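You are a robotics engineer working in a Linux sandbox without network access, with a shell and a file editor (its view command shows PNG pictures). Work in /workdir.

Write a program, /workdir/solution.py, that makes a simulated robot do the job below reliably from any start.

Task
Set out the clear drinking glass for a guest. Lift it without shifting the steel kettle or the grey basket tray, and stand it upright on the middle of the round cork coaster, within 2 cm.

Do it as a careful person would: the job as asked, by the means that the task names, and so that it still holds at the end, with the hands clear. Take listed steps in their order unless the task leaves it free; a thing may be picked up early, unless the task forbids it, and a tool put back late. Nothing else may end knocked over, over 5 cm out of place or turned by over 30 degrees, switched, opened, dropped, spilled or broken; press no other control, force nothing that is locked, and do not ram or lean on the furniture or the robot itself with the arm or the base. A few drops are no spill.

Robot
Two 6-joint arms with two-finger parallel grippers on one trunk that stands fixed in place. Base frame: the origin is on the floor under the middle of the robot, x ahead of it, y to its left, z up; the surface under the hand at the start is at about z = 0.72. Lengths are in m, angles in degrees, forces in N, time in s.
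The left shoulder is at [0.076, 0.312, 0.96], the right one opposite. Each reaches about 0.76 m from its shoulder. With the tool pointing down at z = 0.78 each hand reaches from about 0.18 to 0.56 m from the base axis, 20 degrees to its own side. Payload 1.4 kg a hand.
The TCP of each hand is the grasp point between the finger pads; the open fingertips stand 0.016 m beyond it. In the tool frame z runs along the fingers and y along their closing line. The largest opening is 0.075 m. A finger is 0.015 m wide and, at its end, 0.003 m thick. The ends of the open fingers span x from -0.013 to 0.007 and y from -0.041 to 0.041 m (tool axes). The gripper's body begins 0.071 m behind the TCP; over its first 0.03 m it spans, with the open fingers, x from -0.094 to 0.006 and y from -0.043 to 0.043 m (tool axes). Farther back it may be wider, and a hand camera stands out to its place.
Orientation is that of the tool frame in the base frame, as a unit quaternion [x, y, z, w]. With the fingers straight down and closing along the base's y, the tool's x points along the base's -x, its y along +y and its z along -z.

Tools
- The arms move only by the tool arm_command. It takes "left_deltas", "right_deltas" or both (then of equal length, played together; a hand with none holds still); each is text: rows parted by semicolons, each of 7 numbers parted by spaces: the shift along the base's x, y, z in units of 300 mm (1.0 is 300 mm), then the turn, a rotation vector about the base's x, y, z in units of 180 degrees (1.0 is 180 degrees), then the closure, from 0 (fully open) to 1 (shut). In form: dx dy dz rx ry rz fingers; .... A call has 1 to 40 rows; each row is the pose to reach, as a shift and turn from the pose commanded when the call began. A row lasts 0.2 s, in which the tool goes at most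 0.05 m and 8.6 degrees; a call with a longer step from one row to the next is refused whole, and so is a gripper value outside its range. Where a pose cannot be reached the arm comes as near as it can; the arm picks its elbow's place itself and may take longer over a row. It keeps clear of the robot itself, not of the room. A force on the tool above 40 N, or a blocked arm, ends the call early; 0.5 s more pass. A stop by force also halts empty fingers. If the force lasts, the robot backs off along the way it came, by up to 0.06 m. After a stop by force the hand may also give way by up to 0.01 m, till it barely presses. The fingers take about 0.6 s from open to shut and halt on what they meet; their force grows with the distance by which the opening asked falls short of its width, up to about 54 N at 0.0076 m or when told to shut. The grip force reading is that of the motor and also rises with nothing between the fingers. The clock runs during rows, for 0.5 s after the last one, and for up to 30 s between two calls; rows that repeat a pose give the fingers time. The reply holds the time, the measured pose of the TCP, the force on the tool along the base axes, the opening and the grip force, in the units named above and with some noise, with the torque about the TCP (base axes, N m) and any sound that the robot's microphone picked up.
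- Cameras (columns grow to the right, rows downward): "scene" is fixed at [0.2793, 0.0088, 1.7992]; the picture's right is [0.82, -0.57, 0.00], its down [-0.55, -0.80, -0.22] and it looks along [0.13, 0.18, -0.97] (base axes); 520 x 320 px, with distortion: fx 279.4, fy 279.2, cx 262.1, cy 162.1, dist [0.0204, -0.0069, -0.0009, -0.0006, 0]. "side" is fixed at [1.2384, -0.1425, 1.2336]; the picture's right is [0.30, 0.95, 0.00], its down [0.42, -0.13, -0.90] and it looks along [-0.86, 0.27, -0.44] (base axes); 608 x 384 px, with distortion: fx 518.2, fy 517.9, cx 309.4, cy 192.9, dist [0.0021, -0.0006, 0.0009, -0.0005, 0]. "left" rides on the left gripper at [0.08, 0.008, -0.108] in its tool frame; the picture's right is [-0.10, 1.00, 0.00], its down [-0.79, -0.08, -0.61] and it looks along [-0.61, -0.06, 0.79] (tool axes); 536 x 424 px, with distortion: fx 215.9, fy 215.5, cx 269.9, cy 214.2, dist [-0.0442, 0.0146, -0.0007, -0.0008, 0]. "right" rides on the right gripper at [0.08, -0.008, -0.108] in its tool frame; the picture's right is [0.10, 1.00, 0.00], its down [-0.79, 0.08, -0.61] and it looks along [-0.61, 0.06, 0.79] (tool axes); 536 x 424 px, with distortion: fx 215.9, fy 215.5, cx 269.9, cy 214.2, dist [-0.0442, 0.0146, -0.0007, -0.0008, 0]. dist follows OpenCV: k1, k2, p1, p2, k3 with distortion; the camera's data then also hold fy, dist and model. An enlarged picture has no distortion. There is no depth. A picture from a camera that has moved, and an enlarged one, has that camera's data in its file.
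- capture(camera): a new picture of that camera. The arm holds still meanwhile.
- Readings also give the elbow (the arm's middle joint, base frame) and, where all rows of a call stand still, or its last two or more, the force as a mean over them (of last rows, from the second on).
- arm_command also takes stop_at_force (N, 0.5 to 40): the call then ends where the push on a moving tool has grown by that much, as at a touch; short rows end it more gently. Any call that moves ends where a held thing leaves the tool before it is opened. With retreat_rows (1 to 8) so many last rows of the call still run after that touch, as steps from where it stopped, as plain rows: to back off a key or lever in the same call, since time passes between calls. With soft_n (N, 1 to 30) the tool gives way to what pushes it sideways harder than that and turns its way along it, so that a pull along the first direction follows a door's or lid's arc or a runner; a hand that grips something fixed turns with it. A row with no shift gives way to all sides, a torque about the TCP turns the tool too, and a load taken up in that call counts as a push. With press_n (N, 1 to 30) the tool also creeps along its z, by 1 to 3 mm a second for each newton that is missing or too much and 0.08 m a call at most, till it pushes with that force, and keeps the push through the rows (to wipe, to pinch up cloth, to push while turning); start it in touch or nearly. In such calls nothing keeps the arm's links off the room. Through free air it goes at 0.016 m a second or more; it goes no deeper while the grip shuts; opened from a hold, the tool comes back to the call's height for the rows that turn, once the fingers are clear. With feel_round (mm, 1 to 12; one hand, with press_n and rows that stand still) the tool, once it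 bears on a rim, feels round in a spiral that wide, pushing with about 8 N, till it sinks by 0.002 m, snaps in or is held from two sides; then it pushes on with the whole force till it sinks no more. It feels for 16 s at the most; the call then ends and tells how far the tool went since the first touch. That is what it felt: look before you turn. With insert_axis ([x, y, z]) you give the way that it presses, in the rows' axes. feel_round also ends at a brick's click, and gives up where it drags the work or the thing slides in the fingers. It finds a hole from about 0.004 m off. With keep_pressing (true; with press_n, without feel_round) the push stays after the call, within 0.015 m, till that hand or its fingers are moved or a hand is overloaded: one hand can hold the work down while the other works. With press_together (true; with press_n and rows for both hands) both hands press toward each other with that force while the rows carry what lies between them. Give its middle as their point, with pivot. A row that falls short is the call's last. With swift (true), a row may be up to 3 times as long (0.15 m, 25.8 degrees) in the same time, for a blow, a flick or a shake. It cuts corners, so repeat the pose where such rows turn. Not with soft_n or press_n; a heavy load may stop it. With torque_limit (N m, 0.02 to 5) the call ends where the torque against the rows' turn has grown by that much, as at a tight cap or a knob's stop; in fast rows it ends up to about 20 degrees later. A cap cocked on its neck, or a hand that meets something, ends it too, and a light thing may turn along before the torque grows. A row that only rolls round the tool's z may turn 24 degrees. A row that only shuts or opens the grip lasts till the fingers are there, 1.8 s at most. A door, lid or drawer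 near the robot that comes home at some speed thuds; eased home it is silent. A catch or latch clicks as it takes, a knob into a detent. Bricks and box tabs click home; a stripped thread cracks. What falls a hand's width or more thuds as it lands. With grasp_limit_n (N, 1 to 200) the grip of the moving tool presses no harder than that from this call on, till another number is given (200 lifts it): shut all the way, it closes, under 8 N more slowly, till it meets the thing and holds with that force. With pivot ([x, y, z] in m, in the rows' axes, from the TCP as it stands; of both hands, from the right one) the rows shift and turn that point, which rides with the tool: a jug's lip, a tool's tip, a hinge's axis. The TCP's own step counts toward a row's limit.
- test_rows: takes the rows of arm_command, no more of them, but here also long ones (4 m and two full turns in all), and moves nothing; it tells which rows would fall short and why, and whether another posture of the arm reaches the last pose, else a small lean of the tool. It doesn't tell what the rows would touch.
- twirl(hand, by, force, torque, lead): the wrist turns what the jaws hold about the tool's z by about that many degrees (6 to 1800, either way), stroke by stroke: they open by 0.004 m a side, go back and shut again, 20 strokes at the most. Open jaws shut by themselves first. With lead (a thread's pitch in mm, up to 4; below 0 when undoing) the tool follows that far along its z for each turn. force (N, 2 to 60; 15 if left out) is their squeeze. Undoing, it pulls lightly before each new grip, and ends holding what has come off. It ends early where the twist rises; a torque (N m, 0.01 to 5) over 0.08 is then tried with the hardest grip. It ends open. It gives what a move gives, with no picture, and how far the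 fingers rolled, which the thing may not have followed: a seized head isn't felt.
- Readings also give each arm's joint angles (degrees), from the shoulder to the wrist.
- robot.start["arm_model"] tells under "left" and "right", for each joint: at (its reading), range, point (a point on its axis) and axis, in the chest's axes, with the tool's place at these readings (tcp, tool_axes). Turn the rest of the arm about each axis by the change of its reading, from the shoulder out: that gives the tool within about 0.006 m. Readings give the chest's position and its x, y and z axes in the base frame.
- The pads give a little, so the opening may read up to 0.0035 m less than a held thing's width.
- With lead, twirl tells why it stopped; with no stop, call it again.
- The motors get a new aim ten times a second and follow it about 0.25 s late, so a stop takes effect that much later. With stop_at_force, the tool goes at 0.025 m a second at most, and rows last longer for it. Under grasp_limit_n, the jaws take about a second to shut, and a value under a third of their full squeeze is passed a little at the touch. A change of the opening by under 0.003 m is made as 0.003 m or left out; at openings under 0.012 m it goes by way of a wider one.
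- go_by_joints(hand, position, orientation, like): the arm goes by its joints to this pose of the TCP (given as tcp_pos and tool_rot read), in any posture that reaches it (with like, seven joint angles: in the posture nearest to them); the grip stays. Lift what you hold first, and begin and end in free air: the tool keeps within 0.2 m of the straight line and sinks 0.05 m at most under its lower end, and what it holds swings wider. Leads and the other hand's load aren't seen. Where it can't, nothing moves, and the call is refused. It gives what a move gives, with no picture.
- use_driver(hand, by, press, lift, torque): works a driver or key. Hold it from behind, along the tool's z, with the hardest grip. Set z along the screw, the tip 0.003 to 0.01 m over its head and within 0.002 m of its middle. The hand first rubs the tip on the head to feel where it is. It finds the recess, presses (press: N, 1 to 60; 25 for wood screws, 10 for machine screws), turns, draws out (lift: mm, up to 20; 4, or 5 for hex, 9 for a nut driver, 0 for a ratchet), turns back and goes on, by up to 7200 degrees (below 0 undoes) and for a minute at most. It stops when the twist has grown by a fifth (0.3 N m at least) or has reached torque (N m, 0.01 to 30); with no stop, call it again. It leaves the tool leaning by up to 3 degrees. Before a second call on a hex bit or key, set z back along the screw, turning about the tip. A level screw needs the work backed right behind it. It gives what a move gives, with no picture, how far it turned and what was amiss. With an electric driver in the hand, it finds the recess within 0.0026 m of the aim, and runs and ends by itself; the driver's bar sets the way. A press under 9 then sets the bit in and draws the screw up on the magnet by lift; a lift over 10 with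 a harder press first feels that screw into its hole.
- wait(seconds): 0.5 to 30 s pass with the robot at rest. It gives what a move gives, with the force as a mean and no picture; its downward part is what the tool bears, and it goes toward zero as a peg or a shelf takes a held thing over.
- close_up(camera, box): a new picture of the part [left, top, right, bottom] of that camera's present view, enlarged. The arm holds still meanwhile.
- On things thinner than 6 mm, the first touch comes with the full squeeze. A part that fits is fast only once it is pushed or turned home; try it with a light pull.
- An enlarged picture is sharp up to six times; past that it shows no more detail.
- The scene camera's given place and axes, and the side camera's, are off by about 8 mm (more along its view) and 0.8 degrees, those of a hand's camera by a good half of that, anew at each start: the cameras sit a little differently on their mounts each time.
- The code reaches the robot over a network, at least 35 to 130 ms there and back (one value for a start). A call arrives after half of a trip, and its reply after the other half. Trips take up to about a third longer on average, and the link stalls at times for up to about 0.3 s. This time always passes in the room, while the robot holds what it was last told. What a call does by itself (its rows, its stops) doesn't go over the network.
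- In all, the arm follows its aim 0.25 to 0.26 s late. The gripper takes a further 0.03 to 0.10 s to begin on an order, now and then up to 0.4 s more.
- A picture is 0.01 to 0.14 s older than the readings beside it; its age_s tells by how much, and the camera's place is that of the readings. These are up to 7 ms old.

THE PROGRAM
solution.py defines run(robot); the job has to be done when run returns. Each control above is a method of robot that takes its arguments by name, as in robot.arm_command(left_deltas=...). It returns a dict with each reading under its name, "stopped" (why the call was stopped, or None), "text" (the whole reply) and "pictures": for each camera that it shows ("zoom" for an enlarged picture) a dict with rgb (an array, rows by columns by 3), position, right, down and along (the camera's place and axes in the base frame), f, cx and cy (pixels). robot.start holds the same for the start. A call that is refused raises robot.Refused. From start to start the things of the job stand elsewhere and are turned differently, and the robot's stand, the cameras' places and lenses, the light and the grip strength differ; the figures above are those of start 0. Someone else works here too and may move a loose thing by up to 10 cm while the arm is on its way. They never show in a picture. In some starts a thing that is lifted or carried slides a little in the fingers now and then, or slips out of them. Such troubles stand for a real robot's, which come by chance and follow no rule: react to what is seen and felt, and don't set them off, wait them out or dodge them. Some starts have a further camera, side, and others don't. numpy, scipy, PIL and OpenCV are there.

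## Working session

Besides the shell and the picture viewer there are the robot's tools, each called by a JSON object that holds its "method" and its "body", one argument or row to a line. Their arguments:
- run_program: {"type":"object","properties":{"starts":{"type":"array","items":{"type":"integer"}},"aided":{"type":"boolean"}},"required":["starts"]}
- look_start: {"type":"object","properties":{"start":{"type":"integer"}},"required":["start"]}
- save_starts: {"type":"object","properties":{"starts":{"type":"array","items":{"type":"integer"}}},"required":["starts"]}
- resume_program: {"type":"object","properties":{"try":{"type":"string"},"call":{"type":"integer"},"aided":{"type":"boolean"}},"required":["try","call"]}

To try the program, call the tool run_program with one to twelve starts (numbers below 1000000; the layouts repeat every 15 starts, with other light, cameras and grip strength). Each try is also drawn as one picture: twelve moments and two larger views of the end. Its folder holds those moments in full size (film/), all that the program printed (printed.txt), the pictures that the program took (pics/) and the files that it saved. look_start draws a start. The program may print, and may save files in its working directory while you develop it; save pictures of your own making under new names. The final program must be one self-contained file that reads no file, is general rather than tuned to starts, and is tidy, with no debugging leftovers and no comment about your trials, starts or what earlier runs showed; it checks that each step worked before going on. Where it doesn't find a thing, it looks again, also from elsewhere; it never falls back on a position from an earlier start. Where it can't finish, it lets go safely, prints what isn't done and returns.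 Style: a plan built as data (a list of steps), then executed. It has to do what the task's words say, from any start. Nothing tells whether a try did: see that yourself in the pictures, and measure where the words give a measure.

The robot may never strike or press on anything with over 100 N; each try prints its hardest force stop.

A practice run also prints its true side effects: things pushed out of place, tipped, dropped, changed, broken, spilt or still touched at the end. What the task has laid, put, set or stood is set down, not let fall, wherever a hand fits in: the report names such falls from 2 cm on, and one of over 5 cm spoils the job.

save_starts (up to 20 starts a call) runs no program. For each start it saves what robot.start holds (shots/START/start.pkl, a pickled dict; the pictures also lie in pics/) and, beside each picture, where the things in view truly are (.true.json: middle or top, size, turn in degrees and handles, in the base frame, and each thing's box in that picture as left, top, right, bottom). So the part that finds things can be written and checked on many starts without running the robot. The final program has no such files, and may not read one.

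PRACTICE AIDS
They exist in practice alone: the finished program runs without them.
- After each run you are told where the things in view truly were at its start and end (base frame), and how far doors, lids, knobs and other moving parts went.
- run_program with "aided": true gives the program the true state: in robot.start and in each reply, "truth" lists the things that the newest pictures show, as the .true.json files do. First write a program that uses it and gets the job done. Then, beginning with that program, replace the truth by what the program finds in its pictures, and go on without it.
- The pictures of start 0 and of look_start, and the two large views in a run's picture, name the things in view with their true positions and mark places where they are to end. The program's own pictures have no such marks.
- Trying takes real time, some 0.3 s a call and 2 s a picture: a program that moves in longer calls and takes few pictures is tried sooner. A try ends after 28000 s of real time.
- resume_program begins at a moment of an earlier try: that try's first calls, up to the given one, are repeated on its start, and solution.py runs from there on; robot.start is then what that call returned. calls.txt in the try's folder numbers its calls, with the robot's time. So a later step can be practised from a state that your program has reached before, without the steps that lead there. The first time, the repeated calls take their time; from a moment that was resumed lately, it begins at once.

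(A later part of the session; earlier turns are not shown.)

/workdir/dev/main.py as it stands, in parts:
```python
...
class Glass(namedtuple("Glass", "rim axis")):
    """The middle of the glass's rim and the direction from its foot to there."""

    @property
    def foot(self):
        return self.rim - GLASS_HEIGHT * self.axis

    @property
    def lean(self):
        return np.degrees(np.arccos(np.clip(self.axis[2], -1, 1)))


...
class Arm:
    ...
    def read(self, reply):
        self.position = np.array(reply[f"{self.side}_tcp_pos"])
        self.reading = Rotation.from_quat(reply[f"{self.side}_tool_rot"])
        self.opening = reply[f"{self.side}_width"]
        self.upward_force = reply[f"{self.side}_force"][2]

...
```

```bash
cd /workdir && grep -n "lean" dev/*.py | head; cp dev/main.py dev/main_v3.py && python3 - <<'E'
p='/workdir/dev/main.py'
s=open(p).read()
old='''
    @property
    def lean(self):
        return np.degrees(np.arccos(np.clip(self.axis[2], -1, 1)))
'''
assert old in s
s=s.replace(old,'')
open(p,'w').write(s)
E
cp dev/main.py solution.py && python3 -c "import ast;ast.parse(open('/workdir/solution.py').read())" && sed -n 158,175p solution.py && tail -5 solution.py
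```

```text
dev/fin.py:10:    s=f"{d[9:]} {h[0]} n{len(idx)} c{e['out'][1]:.2f} lined{f(g.foot-c)} lean{np.degrees(B@g.axis)[0]:4.1f} "
dev/fin.py:12:        if x['kind']=='fit_glass' and x['args'][2]==0.004 and 'set_down' in x['where']: q=Glass(*x['out'][0]); s+=f"down{f(q.foot-c)} lean{np.degrees(B@q.axis)[0]:4.1f} "
dev/fin.py:13:        if x['kind']=='fit_glass' and 'let_go' in x['where']: q=Glass(*x['out'][0]); s+=f"free{f(q.foot-c)} lean{np.degrees(B@q.axis)[0]:4.1f} "
dev/main.py:184:    def lean(self):
dev/main_v1.py:183:    def lean(self):
dev/main_v2.py:184:    def lean(self):
dev/rep.py:37:        s+=f"rim{mm(rim)} rel{mm(B@(rim-a['p']))} lean{np.round(np.degrees(B@ax)[:2],1).tolist()} slack{np.round(np.degrees(a['slack']),1).tolist()}"
dev/t11.py:14:        if len(sys.argv)>3 or abs(r[6]-r[7])>1.2 or r[5]>3 or r[4]<0.4: print(r[0][9:],r[1],r[2],'old %.2f new %.2f moved %.1f lean new %.1f old %.1f eye %.0f'%r[3:])
        steps *= rng.random(steps.shape) < 0.6
        steps[:, 0] = 0
        moved = poses[:, None] + steps @ spans
        scores = score(moved.reshape(-1, poses.shape[1])).reshape(len(poses), tries)
        poses = moved[np.arange(len(poses)), scores.argmax(1)]
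    order = np.argsort(-scores.max(1))
    return poses[order], scores.max(1)[order]


def sight_axes(view, point):
    """Sideways, upward and lengthwise of the line of sight to the point."""
    along = unit(point - view.origin)
    side = unit(np.cross(along, UP))
    return np.array([side, np.cross(side, along), along])


# ---------------------------------------------------------------- finding things

        print("Not done: the glass is not seen standing on the coaster.")
    elif job.miss() < TOLERANCE:
        print(f"Done: the glass stands on the coaster, about {1000 * job.miss():.0f} mm from its middle.")
    else:
        print(f"Not done: the glass stands about {1000 * job.miss():.0f} mm from the middle of the coaster.")
```

{"method": "run_program", "body": {
  "starts": [300,301,302,303,304,305,306,307,308,309,310,311]
}}

```text
start 300: the program ran to its end; ended at 85 s after 61 calls; force stops 0; side effects: none; picture: runs/022_start300/film.png
truly, at the start (base frame, m): drinking glass middle [0.589, 0.122, 0.777], turned -35.0 degrees; coaster top [0.455, -0.116, 0.726], turned -77.0 degrees; steel kettle middle [0.743, 0.154, 0.814], turned -28.0 degrees; coaster middle [0.455, -0.116, 0.723], turned -77.0 degrees; middle zip lip middle [0.614, -0.022, 0.726], turned -41.0 degrees
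truly, at the end (base frame, m): drinking glass middle [0.455, -0.119, 0.78], turned -63.0 degrees; coaster top [0.456, -0.118, 0.726], turned -77.0 degrees; steel kettle middle [0.743, 0.154, 0.814], turned -28.0 degrees
truly, parts that move: kettle lid turns from 0 (shut) to 82 (open) degrees: -0 at the start, -0 to -0 on the way, -0 at the end; kettle switch turns from 0 (shut) to 14 (open) degrees: 0 at the start, 0 to 0 on the way, 0 at the end
Done: the glass stands on the coaster, about 2 mm from its middle.

start 301: the program ran to its end; ended at 132 s after 95 calls; force stops 0; side effects: none; picture: runs/022_start301/film.png
truly, at the start (base frame, m): drinking glass middle [0.624, 0.086, 0.777], turned -35.0 degrees; coaster top [0.617, -0.234, 0.726], turned 101.0 degrees; steel kettle middle [0.779, 0.118, 0.814], turned -28.0 degrees; coaster middle [0.617, -0.234, 0.723], turned 101.0 degrees; left zip lip middle [0.604, -0.019, 0.726], turned -41.0 degrees; middle zip lip middle [0.649, -0.058, 0.726], turned -41.0 degrees; right zip lip middle [0.694, -0.096, 0.726], turned -41.0 degrees; clear zip bag middle [0.69, -0.01, 0.729]; paper napkin middle [0.688, -0.014, 0.725], its own corners [[0.619, -0.008, 0.724], [0.713, -0.079, 0.725], [0.758, -0.02, 0.725], [0.664, 0.051, 0.725]], 100% lying open; kettle lid middle [0.762, 0.127, 0.899], turned to -0.0 degrees (shut 0.0, open 82.0); paper napkin middle [0.688, -0.009, 0.724], its own corners [[0.619, -0.001, 0.724], [0.711, -0.075, 0.724], [0.757, -0.018, 0.724], [0.665, 0.056, 0.724]], 100% lying open
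truly, at the end (base frame, m): drinking glass middle [0.616, -0.235, 0.78], turned -74.0 degrees; coaster top [0.618, -0.234, 0.726], turned 101.0 degrees; steel kettle middle [0.779, 0.118, 0.814], turned -28.0 degrees
truly, parts that move: kettle lid turns from 0 (shut) to 82 (open) degrees: -0 at the start, -0 to -0 on the way, -0 at the end; kettle switch turns from 0 (shut) to 14 (open) degrees: 0 at the start, 0 to 0 on the way, 0 at the end
Done: the glass stands on the coaster, about 3 mm from its middle.

start 302: the program ran to its end; ended at 129 s after 96 calls; force stops 0; side effects: none; picture: runs/022_start302/film.png
truly, at the start (base frame, m): drinking glass middle [0.589, 0.121, 0.777], turned -35.0 degrees; coaster top [0.486, -0.192, 0.726], turned 16.0 degrees; steel kettle middle [0.743, 0.154, 0.814], turned -28.0 degrees; coaster middle [0.486, -0.192, 0.723], turned 16.0 degrees; middle zip lip middle [0.613, -0.022, 0.726], turned -41.0 degrees; right zip lip middle [0.658, -0.061, 0.726], turned -41.0 degrees
truly, at the end (base frame, m): drinking glass middle [0.485, -0.194, 0.78], turned -74.0 degrees; coaster top [0.488, -0.192, 0.726], turned 16.0 degrees; steel kettle middle [0.743, 0.154, 0.814], turned -28.0 degrees
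truly, parts that move: kettle lid turns from 0 (shut) to 82 (open) degrees: -0 at the start, -0 to -0 on the way, -0 at the end; kettle switch turns from 0 (shut) to 14 (open) degrees: 0 at the start, 0 to 0 on the way, 0 at the end
Done: the glass stands on the coaster, about 4 mm from its middle.

start 303: the program ran to its end; ended at 75 s after 55 calls; force stops 0; side effects: none; picture: runs/022_start303/film.png
truly, at the start (base frame, m): drinking glass middle [0.589, 0.121, 0.777], turned -35.0 degrees; coaster top [0.432, -0.056, 0.726], turned 126.0 degrees; steel kettle middle [0.743, 0.154, 0.814], turned -28.0 degrees; coaster middle [0.432, -0.056, 0.723], turned 126.0 degrees; left zip lip middle [0.569, 0.017, 0.726], turned -41.0 degrees; kettle lid middle [0.726, 0.163, 0.899], turned to -0.0 degrees (shut 0.0, open 82.0); middle zip lip middle [0.613, -0.022, 0.726], turned -41.0 degrees; clear zip bag middle [0.655, 0.025, 0.729]
truly, at the end (base frame, m): drinking glass middle [0.432, -0.056, 0.78], turned -61.0 degrees; coaster top [0.433, -0.057, 0.726], turned 126.0 degrees; steel kettle middle [0.743, 0.154, 0.814], turned -28.0 degrees
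truly, parts that move: kettle lid turns from 0 (shut) to 82 (open) degrees: -0 at the start, -0 to -0 on the way, -0 at the end; kettle switch turns from 0 (shut) to 14 (open) degrees: 0 at the start, 0 to 0 on the way, 0 at the end
Done: the glass stands on the coaster, about 2 mm from its middle.

start 304: the program ran to its end; ended at 78 s after 55 calls; force stops 0; side effects: none; picture: runs/022_start304/film.png
truly, at the start (base frame, m): drinking glass middle [0.589, 0.121, 0.777], turned -35.0 degrees; coaster top [0.433, -0.109, 0.726], turned -74.0 degrees; steel kettle middle [0.743, 0.154, 0.814], turned -28.0 degrees; coaster middle [0.433, -0.109, 0.723], turned -74.0 degrees; left zip lip middle [0.569, 0.017, 0.726], turned -41.0 degrees; middle zip lip middle [0.613, -0.022, 0.726], turned -41.0 degrees; right zip lip middle [0.658, -0.061, 0.726], turned -41.0 degrees; clear zip bag middle [0.655, 0.025, 0.729]; paper napkin middle [0.653, 0.022, 0.725], its own corners [[0.584, 0.028, 0.724], [0.678, -0.043, 0.725], [0.722, 0.016, 0.725], [0.628, 0.087, 0.725]], 100% lying open; paper napkin middle [0.663, 0.025, 0.724], its own corners [[0.595, 0.041, 0.724], [0.678, -0.043, 0.724], [0.731, 0.01, 0.724], [0.647, 0.093, 0.724]], 100% lying open
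truly, at the end (base frame, m): drinking glass middle [0.433, -0.112, 0.78], turned -64.0 degrees; coaster top [0.434, -0.11, 0.726], turned -73.0 degrees; steel kettle middle [0.743, 0.154, 0.814], turned -28.0 degrees
truly, parts that move: kettle lid turns from 0 (shut) to 82 (open) degrees: -0 at the start, -0 to -0 on the way, -0 at the end; kettle switch turns from 0 (shut) to 14 (open) degrees: 0 at the start, 0 to 0 on the way, 0 at the end
Done: the glass stands on the coaster, about 2 mm from its middle.

start 305: the program ran to its end; ended at 136 s after 100 calls; force stops 0; side effects: none; picture: runs/022_start305/film.png
truly, at the start (base frame, m): drinking glass middle [0.589, 0.121, 0.777], turned -35.0 degrees; coaster top [0.548, -0.275, 0.726], turned -131.0 degrees; steel kettle middle [0.743, 0.154, 0.814], turned -28.0 degrees; coaster middle [0.548, -0.275, 0.723], turned -131.0 degrees; left zip lip middle [0.569, 0.017, 0.726], turned -41.0 degrees
truly, at the end (base frame, m): drinking glass middle [0.547, -0.277, 0.78], turned -82.0 degrees; coaster top [0.549, -0.275, 0.726], turned -131.0 degrees; steel kettle middle [0.743, 0.154, 0.814], turned -28.0 degrees
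truly, parts that move: kettle lid turns from 0 (shut) to 82 (open) degrees: -0 at the start, -0 to -0 on the way, -0 at the end; kettle switch turns from 0 (shut) to 14 (open) degrees: 0 at the start, 0 to 0 on the way, 0 at the end
Done: the glass stands on the coaster, about 3 mm from its middle.

start 306: the program ran to its end; ended at 72 s after 54 calls; force stops 0; side effects: none; picture: runs/022_start306/film.png
truly, at the start (base frame, m): drinking glass middle [0.552, -0.331, 0.777], turned -80.0 degrees; coaster top [0.282, -0.387, 0.726], turned -1.0 degrees; steel kettle middle [0.684, -0.417, 0.814], turned -73.0 degrees; coaster middle [0.282, -0.387, 0.723], turned -1.0 degrees; clear zip bag middle [0.531, -0.445, 0.729]; paper napkin middle [0.527, -0.447, 0.725], its own corners [[0.482, -0.393, 0.724], [0.499, -0.51, 0.725], [0.572, -0.5, 0.725], [0.555, -0.383, 0.725]], 100% lying open; paper napkin middle [0.53, -0.443, 0.724], its own corners [[0.487, -0.389, 0.724], [0.499, -0.506, 0.724], [0.573, -0.498, 0.724], [0.56, -0.381, 0.724]], 100% lying open; paper napkin middle [0.536, -0.451, 0.724], its own corners [[0.499, -0.392, 0.724], [0.499, -0.51, 0.724], [0.573, -0.51, 0.724], [0.573, -0.392, 0.724]], 100% lying open; grey basket tray middle [0.606, -0.411, 0.754], turned -86.0 degrees; kettle lid middle [0.679, -0.399, 0.899], turned to -0.0 degrees (shut 0.0, open 82.0); kettle switch middle [0.707, -0.491, 0.905], turned to 0.0 degrees (shut 0.0, open 14.0)
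truly, at the end (base frame, m): drinking glass middle [0.281, -0.389, 0.78], turned -132.0 degrees; coaster top [0.283, -0.388, 0.726], turned 0.0 degrees; steel kettle middle [0.684, -0.417, 0.814], turned -73.0 degrees; coaster middle [0.283, -0.388, 0.723], turned 0.0 degrees; middle zip lip middle [0.468, -0.45, 0.726], turned -86.0 degrees; left zip lip middle [0.464, -0.39, 0.726], turned -86.0 degrees; clear zip bag middle [0.531, -0.445, 0.729]; paper napkin middle [0.527, -0.447, 0.725], its own corners [[0.482, -0.393, 0.724], [0.499, -0.51, 0.725], [0.572, -0.5, 0.725], [0.555, -0.383, 0.725]], 100% lying open; paper napkin middle [0.53, -0.443, 0.724], its own corners [[0.487, -0.389, 0.724], [0.499, -0.506, 0.724], [0.573, -0.498, 0.724], [0.56, -0.381, 0.724]], 100% lying open; paper napkin middle [0.536, -0.451, 0.724], its own corners [[0.499, -0.392, 0.724], [0.499, -0.51, 0.724], [0.573, -0.51, 0.724], [0.573, -0.392, 0.724]], 100% lying open
truly, parts that move: kettle lid turns from 0 (shut) to 82 (open) degrees: -0 at the start, -0 to -0 on the way, -0 at the end; kettle switch turns from 0 (shut) to 14 (open) degrees: 0 at the start, 0 to 0 on the way, 0 at the end
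Done: the glass stands on the coaster, about 4 mm from its middle.

start 307: the program ran to its end; ended at 148 s after 105 calls; force stops 0; side effects: none; picture: runs/022_start307/film.png
truly, at the start (base frame, m): drinking glass middle [0.624, 0.086, 0.777], turned -35.0 degrees; coaster top [0.581, -0.25, 0.726], turned 166.0 degrees; steel kettle middle [0.779, 0.118, 0.814], turned -28.0 degrees; coaster middle [0.581, -0.25, 0.723], turned 166.0 degrees; left zip lip middle [0.604, -0.019, 0.726], turned -41.0 degrees; middle zip lip middle [0.649, -0.058, 0.726], turned -41.0 degrees; kettle lid middle [0.762, 0.127, 0.899], turned to -0.0 degrees (shut 0.0, open 82.0); grey basket tray middle [0.719, 0.067, 0.754], turned -41.0 degrees; clear zip bag middle [0.69, -0.01, 0.729]; paper napkin middle [0.688, -0.014, 0.725], its own corners [[0.619, -0.008, 0.724], [0.713, -0.079, 0.725], [0.758, -0.02, 0.725], [0.664, 0.051, 0.725]], 100% lying open; paper napkin middle [0.698, -0.01, 0.724], its own corners [[0.63, 0.005, 0.724], [0.714, -0.078, 0.724], [0.766, -0.026, 0.724], [0.683, 0.058, 0.724]], 100% lying open
truly, at the end (base frame, m): drinking glass middle [0.58, -0.251, 0.78], turned -71.0 degrees; coaster top [0.582, -0.25, 0.726], turned 166.0 degrees; steel kettle middle [0.779, 0.118, 0.814], turned -28.0 degrees
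truly, parts that move: kettle lid turns from 0 (shut) to 82 (open) degrees: -0 at the start, -0 to -0 on the way, -0 at the end; kettle switch turns from 0 (shut) to 14 (open) degrees: 0 at the start, 0 to 0 on the way, 0 at the end
Could not approach the glass: the glass does not stand where it was seen.
Done: the glass stands on the coaster, about 2 mm from its middle.

start 308: the program ran to its end; ended at 76 s after 53 calls; force stops 0; side effects: none; picture: runs/022_start308/film.png
truly, at the start (base frame, m): drinking glass middle [0.553, 0.086, 0.777], turned -35.0 degrees; coaster top [0.342, -0.23, 0.726], turned -150.0 degrees; steel kettle middle [0.708, 0.118, 0.814], turned -28.0 degrees; coaster middle [0.342, -0.23, 0.723], turned -150.0 degrees; left zip lip middle [0.533, -0.019, 0.726], turned -41.0 degrees; middle zip lip middle [0.578, -0.058, 0.726], turned -41.0 degrees; right zip lip middle [0.623, -0.096, 0.726], turned -41.0 degrees; clear zip bag middle [0.619, -0.01, 0.729]; paper napkin middle [0.618, -0.014, 0.725], its own corners [[0.548, -0.008, 0.724], [0.643, -0.079, 0.725], [0.687, -0.02, 0.725], [0.593, 0.051, 0.725]], 100% lying open; paper napkin middle [0.627, -0.01, 0.724], its own corners [[0.559, 0.005, 0.724], [0.643, -0.078, 0.724], [0.695, -0.026, 0.724], [0.612, 0.058, 0.724]], 100% lying open
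truly, at the end (base frame, m): drinking glass middle [0.342, -0.233, 0.78], turned -79.0 degrees; coaster top [0.342, -0.231, 0.726], turned -150.0 degrees; steel kettle middle [0.708, 0.118, 0.814], turned -28.0 degrees; coaster middle [0.342, -0.231, 0.723], turned -150.0 degrees
truly, parts that move: kettle lid turns from 0 (shut) to 82 (open) degrees: -0 at the start, -0 to -0 on the way, -0 at the end; kettle switch turns from 0 (shut) to 14 (open) degrees: 0 at the start, 0 to 0 on the way, 0 at the end
Done: the glass stands on the coaster, about 3 mm from its middle.

start 309: the program ran to its end; ended at 154 s after 107 calls; force stops 0; side effects: none; picture: runs/022_start309/film.png
truly, at the start (base frame, m): drinking glass middle [0.589, 0.121, 0.777], turned -35.0 degrees; coaster top [0.424, -0.231, 0.726], turned -127.0 degrees; steel kettle middle [0.743, 0.154, 0.814], turned -28.0 degrees; coaster middle [0.424, -0.231, 0.723], turned -127.0 degrees
truly, at the end (base frame, m): drinking glass middle [0.423, -0.232, 0.78], turned -85.0 degrees; coaster top [0.424, -0.231, 0.726], turned -127.0 degrees; steel kettle middle [0.743, 0.154, 0.814], turned -28.0 degrees; coaster middle [0.424, -0.231, 0.723], turned -127.0 degrees
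truly, parts that move: kettle lid turns from 0 (shut) to 82 (open) degrees: -0 at the start, -0 to -0 on the way, -0 at the end; kettle switch turns from 0 (shut) to 14 (open) degrees: 0 at the start, 0 to 0 on the way, 0 at the end
Could not approach the glass: the glass does not stand where it was seen.
Done: the glass stands on the coaster, about 1 mm from its middle.

start 310: the program ran to its end; ended at 75 s after 53 calls; force stops 0; side effects: none; picture: runs/022_start310/film.png
truly, at the start (base frame, m): drinking glass middle [0.518, 0.121, 0.777], turned -35.0 degrees; coaster top [0.421, -0.182, 0.726], turned -12.0 degrees; steel kettle middle [0.673, 0.154, 0.814], turned -28.0 degrees; coaster middle [0.421, -0.182, 0.723], turned -12.0 degrees; left zip lip middle [0.498, 0.017, 0.726], turned -41.0 degrees; middle zip lip middle [0.543, -0.022, 0.726], turned -41.0 degrees; clear zip bag middle [0.584, 0.025, 0.729]; paper napkin middle [0.582, 0.022, 0.725], its own corners [[0.513, 0.028, 0.724], [0.607, -0.043, 0.725], [0.652, 0.016, 0.725], [0.557, 0.087, 0.725]], 100% lying open; paper napkin middle [0.582, 0.026, 0.724], its own corners [[0.513, 0.034, 0.724], [0.605, -0.04, 0.724], [0.651, 0.018, 0.724], [0.559, 0.092, 0.724]], 100% lying open; paper napkin middle [0.592, 0.025, 0.724], its own corners [[0.524, 0.041, 0.724], [0.608, -0.043, 0.724], [0.66, 0.01, 0.724], [0.576, 0.093, 0.724]], 100% lying open
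truly, at the end (base frame, m): drinking glass middle [0.422, -0.186, 0.78], turned -67.0 degrees; coaster top [0.421, -0.183, 0.726], turned -12.0 degrees; steel kettle middle [0.673, 0.154, 0.814], turned -28.0 degrees
truly, parts that move: kettle lid turns from 0 (shut) to 82 (open) degrees: -0 at the start, -0 to -0 on the way, -0 at the end; kettle switch turns from 0 (shut) to 14 (open) degrees: 0 at the start, 0 to 0 on the way, 0 at the end
Done: the glass stands on the coaster, about 5 mm from its middle.

start 311: the program ran to its end; ended at 79 s after 58 calls; force stops 0; side effects: none; picture: runs/022_start311/film.png
truly, at the start (base frame, m): drinking glass middle [0.589, 0.121, 0.777], turned -35.0 degrees; coaster top [0.449, -0.17, 0.726], turned 117.0 degrees; steel kettle middle [0.743, 0.154, 0.814], turned -28.0 degrees; coaster middle [0.449, -0.17, 0.723], turned 117.0 degrees; left zip lip middle [0.569, 0.017, 0.726], turned -41.0 degrees
truly, at the end (base frame, m): drinking glass middle [0.455, -0.182, 0.78], turned -67.0 degrees; coaster top [0.449, -0.171, 0.726], turned 117.0 degrees; steel kettle middle [0.743, 0.154, 0.814], turned -28.0 degrees
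truly, parts that move: kettle lid turns from 0 (shut) to 82 (open) degrees: -0 at the start, -0 to -0 on the way, -0 at the end; kettle switch turns from 0 (shut) to 14 (open) degrees: 0 at the start, 0 to 0 on the way, 0 at the end
Done: the glass stands on the coaster, about 13 mm from its middle.
```

View /workdir/runs/022_start311/film.png

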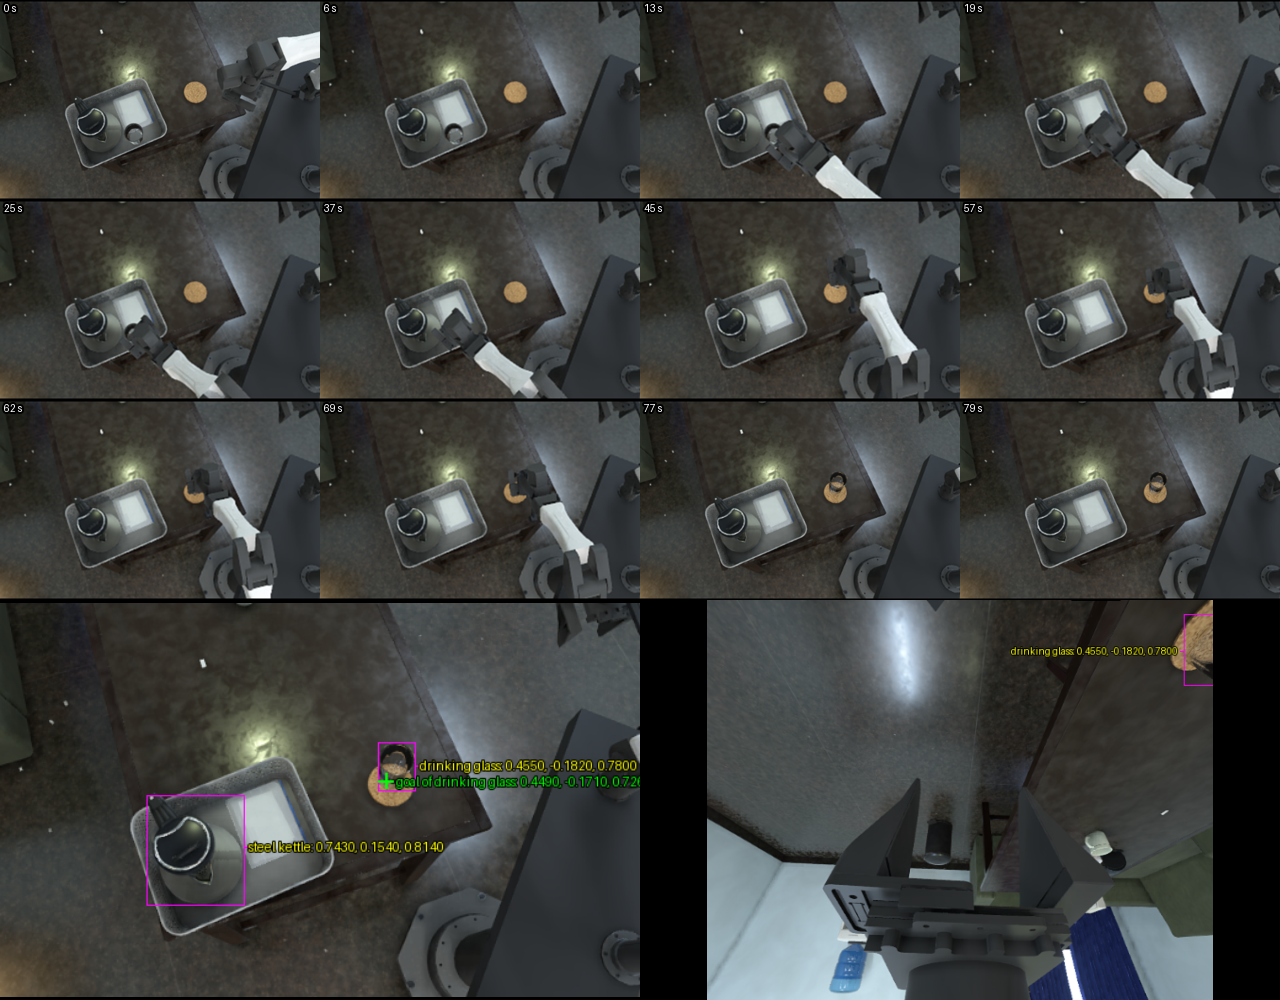

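```bash
cd /workdir && ls runs/022_start311 runs/022_start311/pics | head -80; cut -c1-160 runs/022_start311/calls.txt | tail -30; echo; cut -c1-160 runs/022_start307/calls.txt | head -40
```

```text
runs/022_start311:
calls.txt
film
film.png
pics
printed.txt
solution.py

runs/022_start311/pics:
000_left.json
000_left.png
000_right.json
000_right.png
000_scene.json
000_scene.png
000_side.json
000_side.png
004_scene.json
004_scene.png
005_zoom.json
005_zoom.png
009_zoom.json
009_zoom.png
011_zoom.json
011_zoom.png
012_zoom.json
012_zoom.png
015_zoom.json
015_zoom.png
016_zoom.json
016_zoom.png
018_zoom.json
018_zoom.png
020_zoom.json
020_zoom.png
023_zoom.json
023_zoom.png
025_zoom.json
025_zoom.png
027_zoom.json
027_zoom.png
030_zoom.json
030_zoom.png
032_zoom.json
032_zoom.png
035_zoom.json
035_zoom.png
037_zoom.json
037_zoom.png
040_zoom.json
040_zoom.png
041_left.json
041_left.png
043_zoom.json
043_zoom.png
044_left.json
044_left.png
047_zoom.json
047_zoom.png
048_left.json
048_left.png
050_zoom.json
050_zoom.png
051_left.json
051_left.png
059_zoom.json
059_zoom.png
061_zoom.json
061_zoom.png
068_scene.json
068_scene.png
069_zoom.json
069_zoom.png
070_zoom.json
070_zoom.png
29 36.7 s close_up
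30 39.6 s arm_command
31 39.7 s close_up
32 45.4 s arm_command
33 45.4 s close_up
34 46.6 s capture
35 48.4 s arm_command
36 48.4 s close_up
37 49.7 s capture
38 51.1 s arm_command
39 51.1 s close_up
40 52.4 s capture
41 53.8 s arm_command
42 53.8 s close_up
43 55.1 s capture
44 56.5 s arm_command
45 57.9 s arm_command
46 59.3 s arm_command
47 60.6 s arm_command
48 62.0 s arm_command
49 62.0 s close_up
50 64.7 s arm_command
51 64.8 s close_up
52 66.8 s arm_command
53 68.5 s arm_command
54 70.3 s arm_command
55 77.4 s arm_command
56 77.5 s capture
57 78.5 s close_up
58 78.9 s close_up

1 3.8 s arm_command
2 6.4 s arm_command
3 6.5 s capture
4 7.7 s close_up
5 13.2 s arm_command
6 15.2 s arm_command
7 15.3 s close_up
8 17.2 s arm_command
9 17.2 s close_up
10 17.6 s close_up
11 20.3 s arm_command
12 20.4 s close_up
13 20.8 s close_up
14 22.8 s arm_command
15 22.9 s close_up
16 24.6 s arm_command
17 24.7 s close_up
18 26.6 s arm_command
19 26.6 s close_up
20 28.3 s arm_command
21 28.4 s close_up
22 30.1 s arm_command
23 30.2 s close_up
24 32.1 s arm_command
25 32.1 s close_up
26 35.3 s arm_command
27 35.4 s close_up
28 37.9 s arm_command
29 37.9 s close_up
30 40.9 s arm_command
31 41.0 s close_up
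32 45.5 s arm_command
33 45.5 s close_up
34 48.5 s arm_command
35 48.5 s close_up
36 51.2 s arm_command
37 51.2 s close_up
38 53.8 s arm_command
39 53.9 s close_up
40 56.4 s arm_command
```

```bash
cd /workdir && python3 - <<'E'
import cv2,numpy as np
d='runs/022_start311/pics/'
fs=['041_left','044_left','048_left','051_left','050_zoom','059_zoom','061_zoom','070_zoom']
ims=[cv2.resize(cv2.imread(d+f+'.png'),(480,380)) for f in fs]
for im,f in zip(ims,fs): cv2.putText(im,f,(5,18),0,0.6,(0,255,255),1)
cv2.imwrite('view/q311.png',np.vstack([np.hstack(ims[:4]),np.hstack(ims[4:])]))
E
```

```text
(no output)
```

View /workdir/view/q311.png

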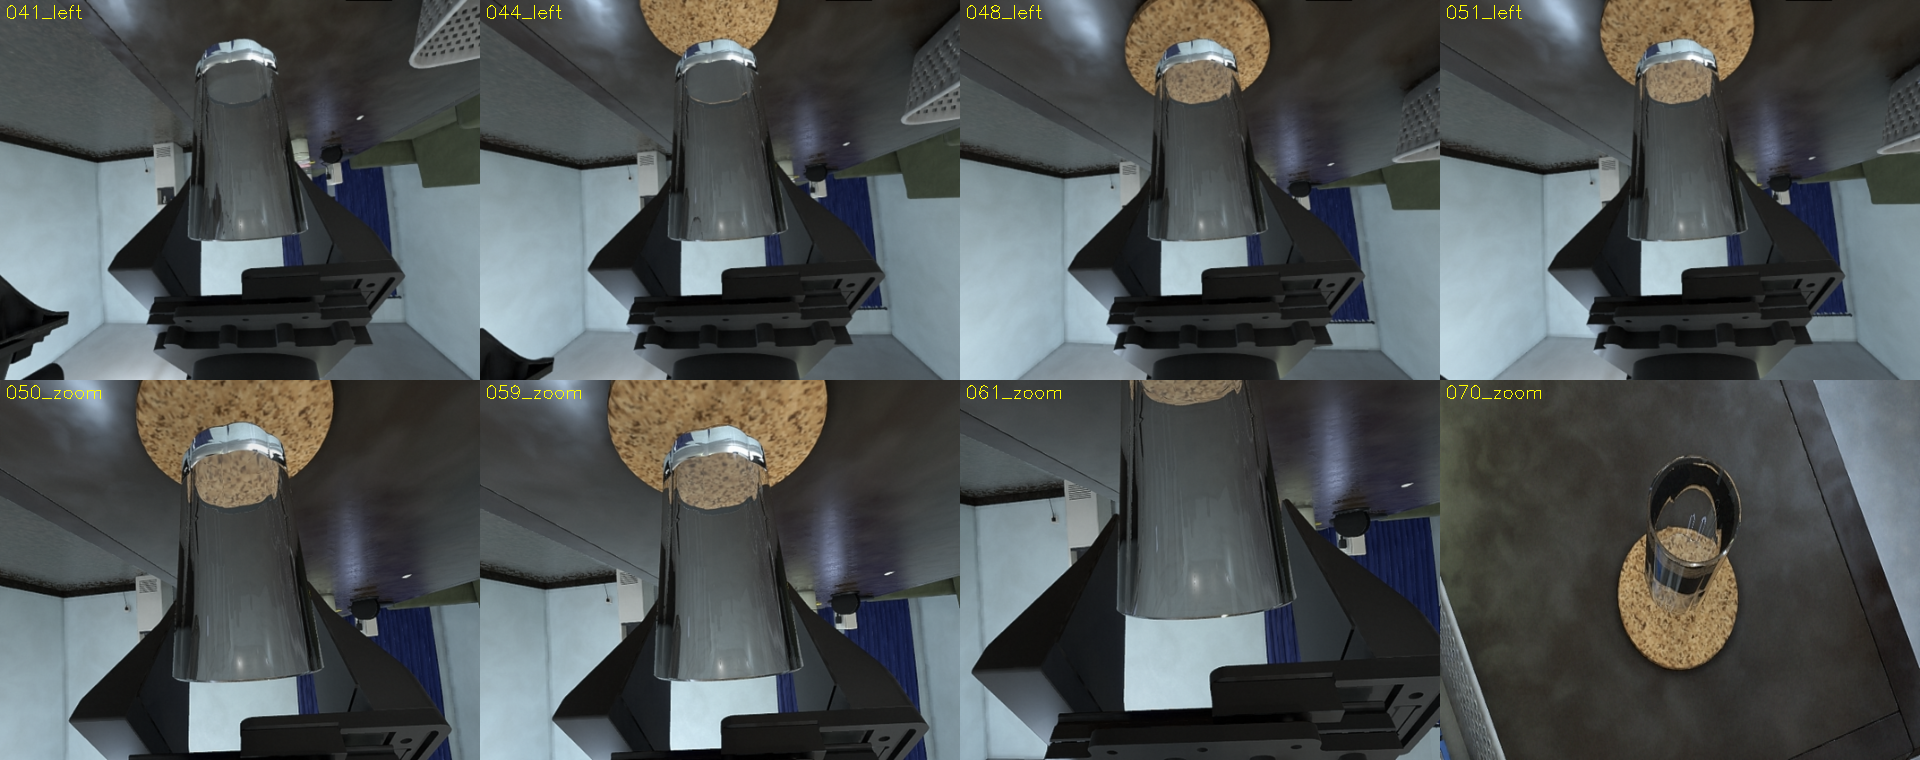

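View /workdir/runs/022_start307/film.png

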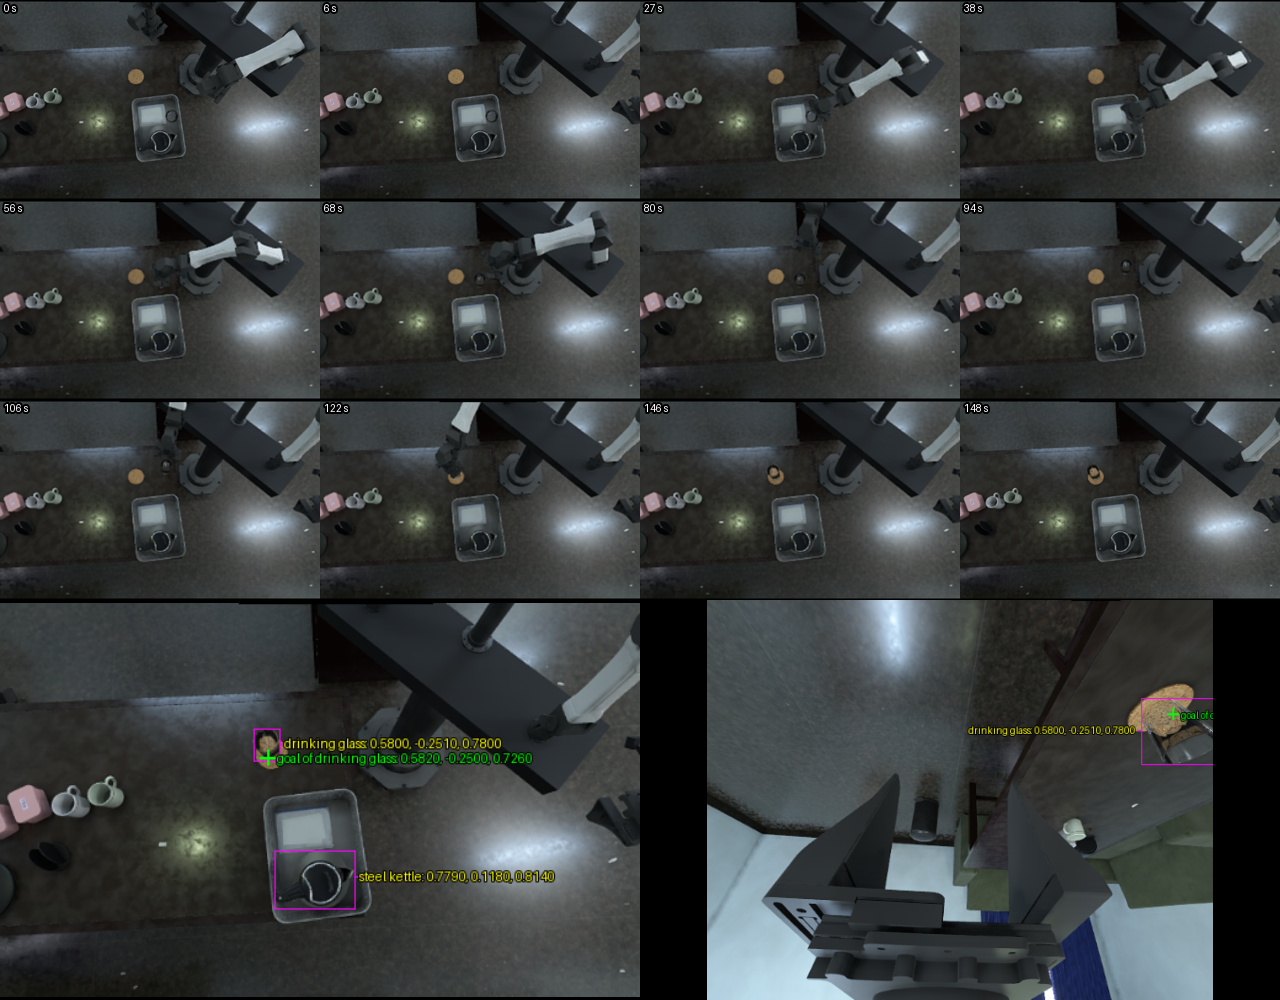

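View /workdir/runs/022_start309/film.png

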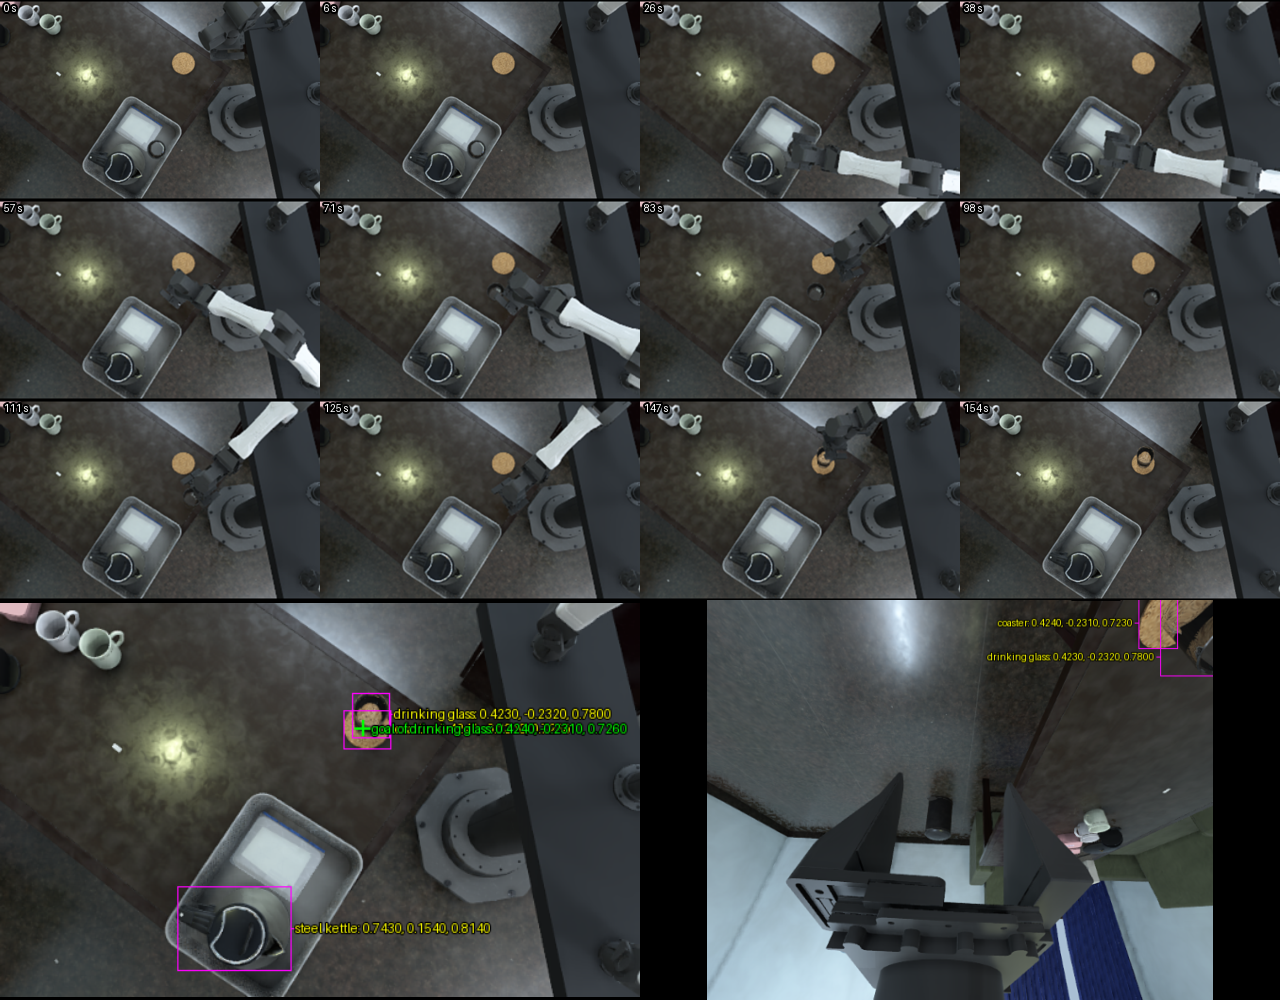

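```bash
cd /workdir && for s in 307 309; do echo == $s; cut -c1-60 runs/022_start$s/calls.txt | sed -n 40,75p | tr '\n' ';'; echo; ls runs/022_start$s/pics | grep png | tr '\n' ' '; echo; done
```

```text
== 307
40 56.4 s arm_command;41 57.8 s arm_command;42 59.1 s arm_command;43 59.2 s close_up;44 62.0 s arm_command;45 62.1 s close_up;46 64.2 s arm_command;47 65.9 s arm_command;48 67.7 s arm_command;49 74.5 s arm_command;50 74.6 s capture;51 75.7 s close_up;52 80.4 s arm_command;53 82.2 s arm_command;54 82.2 s close_up;55 84.1 s arm_command;56 84.2 s close_up;57 84.5 s close_up;58 87.2 s arm_command;59 87.3 s close_up;60 87.8 s close_up;61 90.3 s arm_command;62 94.4 s arm_command;63 94.5 s capture;64 95.5 s close_up;65 99.8 s arm_command;66 99.9 s close_up;67 100.5 s close_up;68 103.3 s arm_command;69 103.4 s close_up;70 104.2 s close_up;71 106.3 s arm_command;72 106.3 s close_up;73 108.2 s arm_command;74 108.3 s close_up;75 110.0 s arm_command;
000_left.png 000_right.png 000_scene.png 000_side.png 004_scene.png 005_zoom.png 009_zoom.png 011_zoom.png 012_zoom.png 015_zoom.png 016_zoom.png 018_zoom.png 020_zoom.png 023_zoom.png 025_zoom.png 027_zoom.png 030_zoom.png 032_zoom.png 035_zoom.png 037_zoom.png 040_zoom.png 042_zoom.png 045_zoom.png 047_zoom.png 052_zoom.png 055_zoom.png 062_scene.png 063_zoom.png 067_zoom.png 069_zoom.png 070_zoom.png 073_zoom.png 074_zoom.png 078_scene.png 079_zoom.png 082_zoom.png 083_zoom.png 085_zoom.png 086_zoom.png 089_zoom.png 091_zoom.png 093_zoom.png 095_zoom.png 098_zoom.png 100_zoom.png 103_zoom.png 104_right.png 106_zoom.png 107_right.png 109_zoom.png 110_right.png 116_zoom.png 119_zoom.png 125_scene.png 126_zoom.png 127_zoom.png 
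== 309
40 57.2 s arm_command;41 58.6 s arm_command;42 60.2 s arm_command;43 61.6 s arm_command;44 61.7 s close_up;45 65.0 s arm_command;46 65.1 s close_up;47 67.1 s arm_command;48 68.9 s arm_command;49 70.7 s arm_command;50 77.2 s arm_command;51 77.3 s capture;52 78.6 s close_up;53 83.1 s arm_command;54 84.9 s arm_command;55 85.0 s close_up;56 86.9 s arm_command;57 87.0 s close_up;58 87.6 s close_up;59 90.5 s arm_command;60 90.6 s close_up;61 91.1 s close_up;62 93.6 s arm_command;63 98.2 s arm_command;64 98.3 s capture;65 99.5 s close_up;66 104.0 s arm_command;67 104.1 s close_up;68 104.8 s close_up;69 107.6 s arm_command;70 107.7 s close_up;71 108.6 s close_up;72 110.7 s arm_command;73 110.8 s close_up;74 112.7 s arm_command;75 112.9 s close_up;
000_left.png 000_right.png 000_scene.png 000_side.png 004_scene.png 005_zoom.png 009_zoom.png 011_zoom.png 012_zoom.png 015_zoom.png 016_zoom.png 018_zoom.png 020_zoom.png 023_zoom.png 025_zoom.png 027_zoom.png 030_zoom.png 032_zoom.png 035_zoom.png 037_zoom.png 040_zoom.png 042_zoom.png 045_zoom.png 047_zoom.png 053_zoom.png 056_zoom.png 063_scene.png 064_zoom.png 068_zoom.png 070_zoom.png 071_zoom.png 074_zoom.png 075_zoom.png 079_scene.png 080_zoom.png 083_zoom.png 084_zoom.png 086_zoom.png 087_zoom.png 090_zoom.png 092_zoom.png 094_zoom.png 097_zoom.png 099_zoom.png 101_zoom.png 104_zoom.png 106_zoom.png 107_right.png 110_zoom.png 111_right.png 113_zoom.png 114_right.png 119_zoom.png 121_zoom.png 127_scene.png 128_zoom.png 129_zoom.png 
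```

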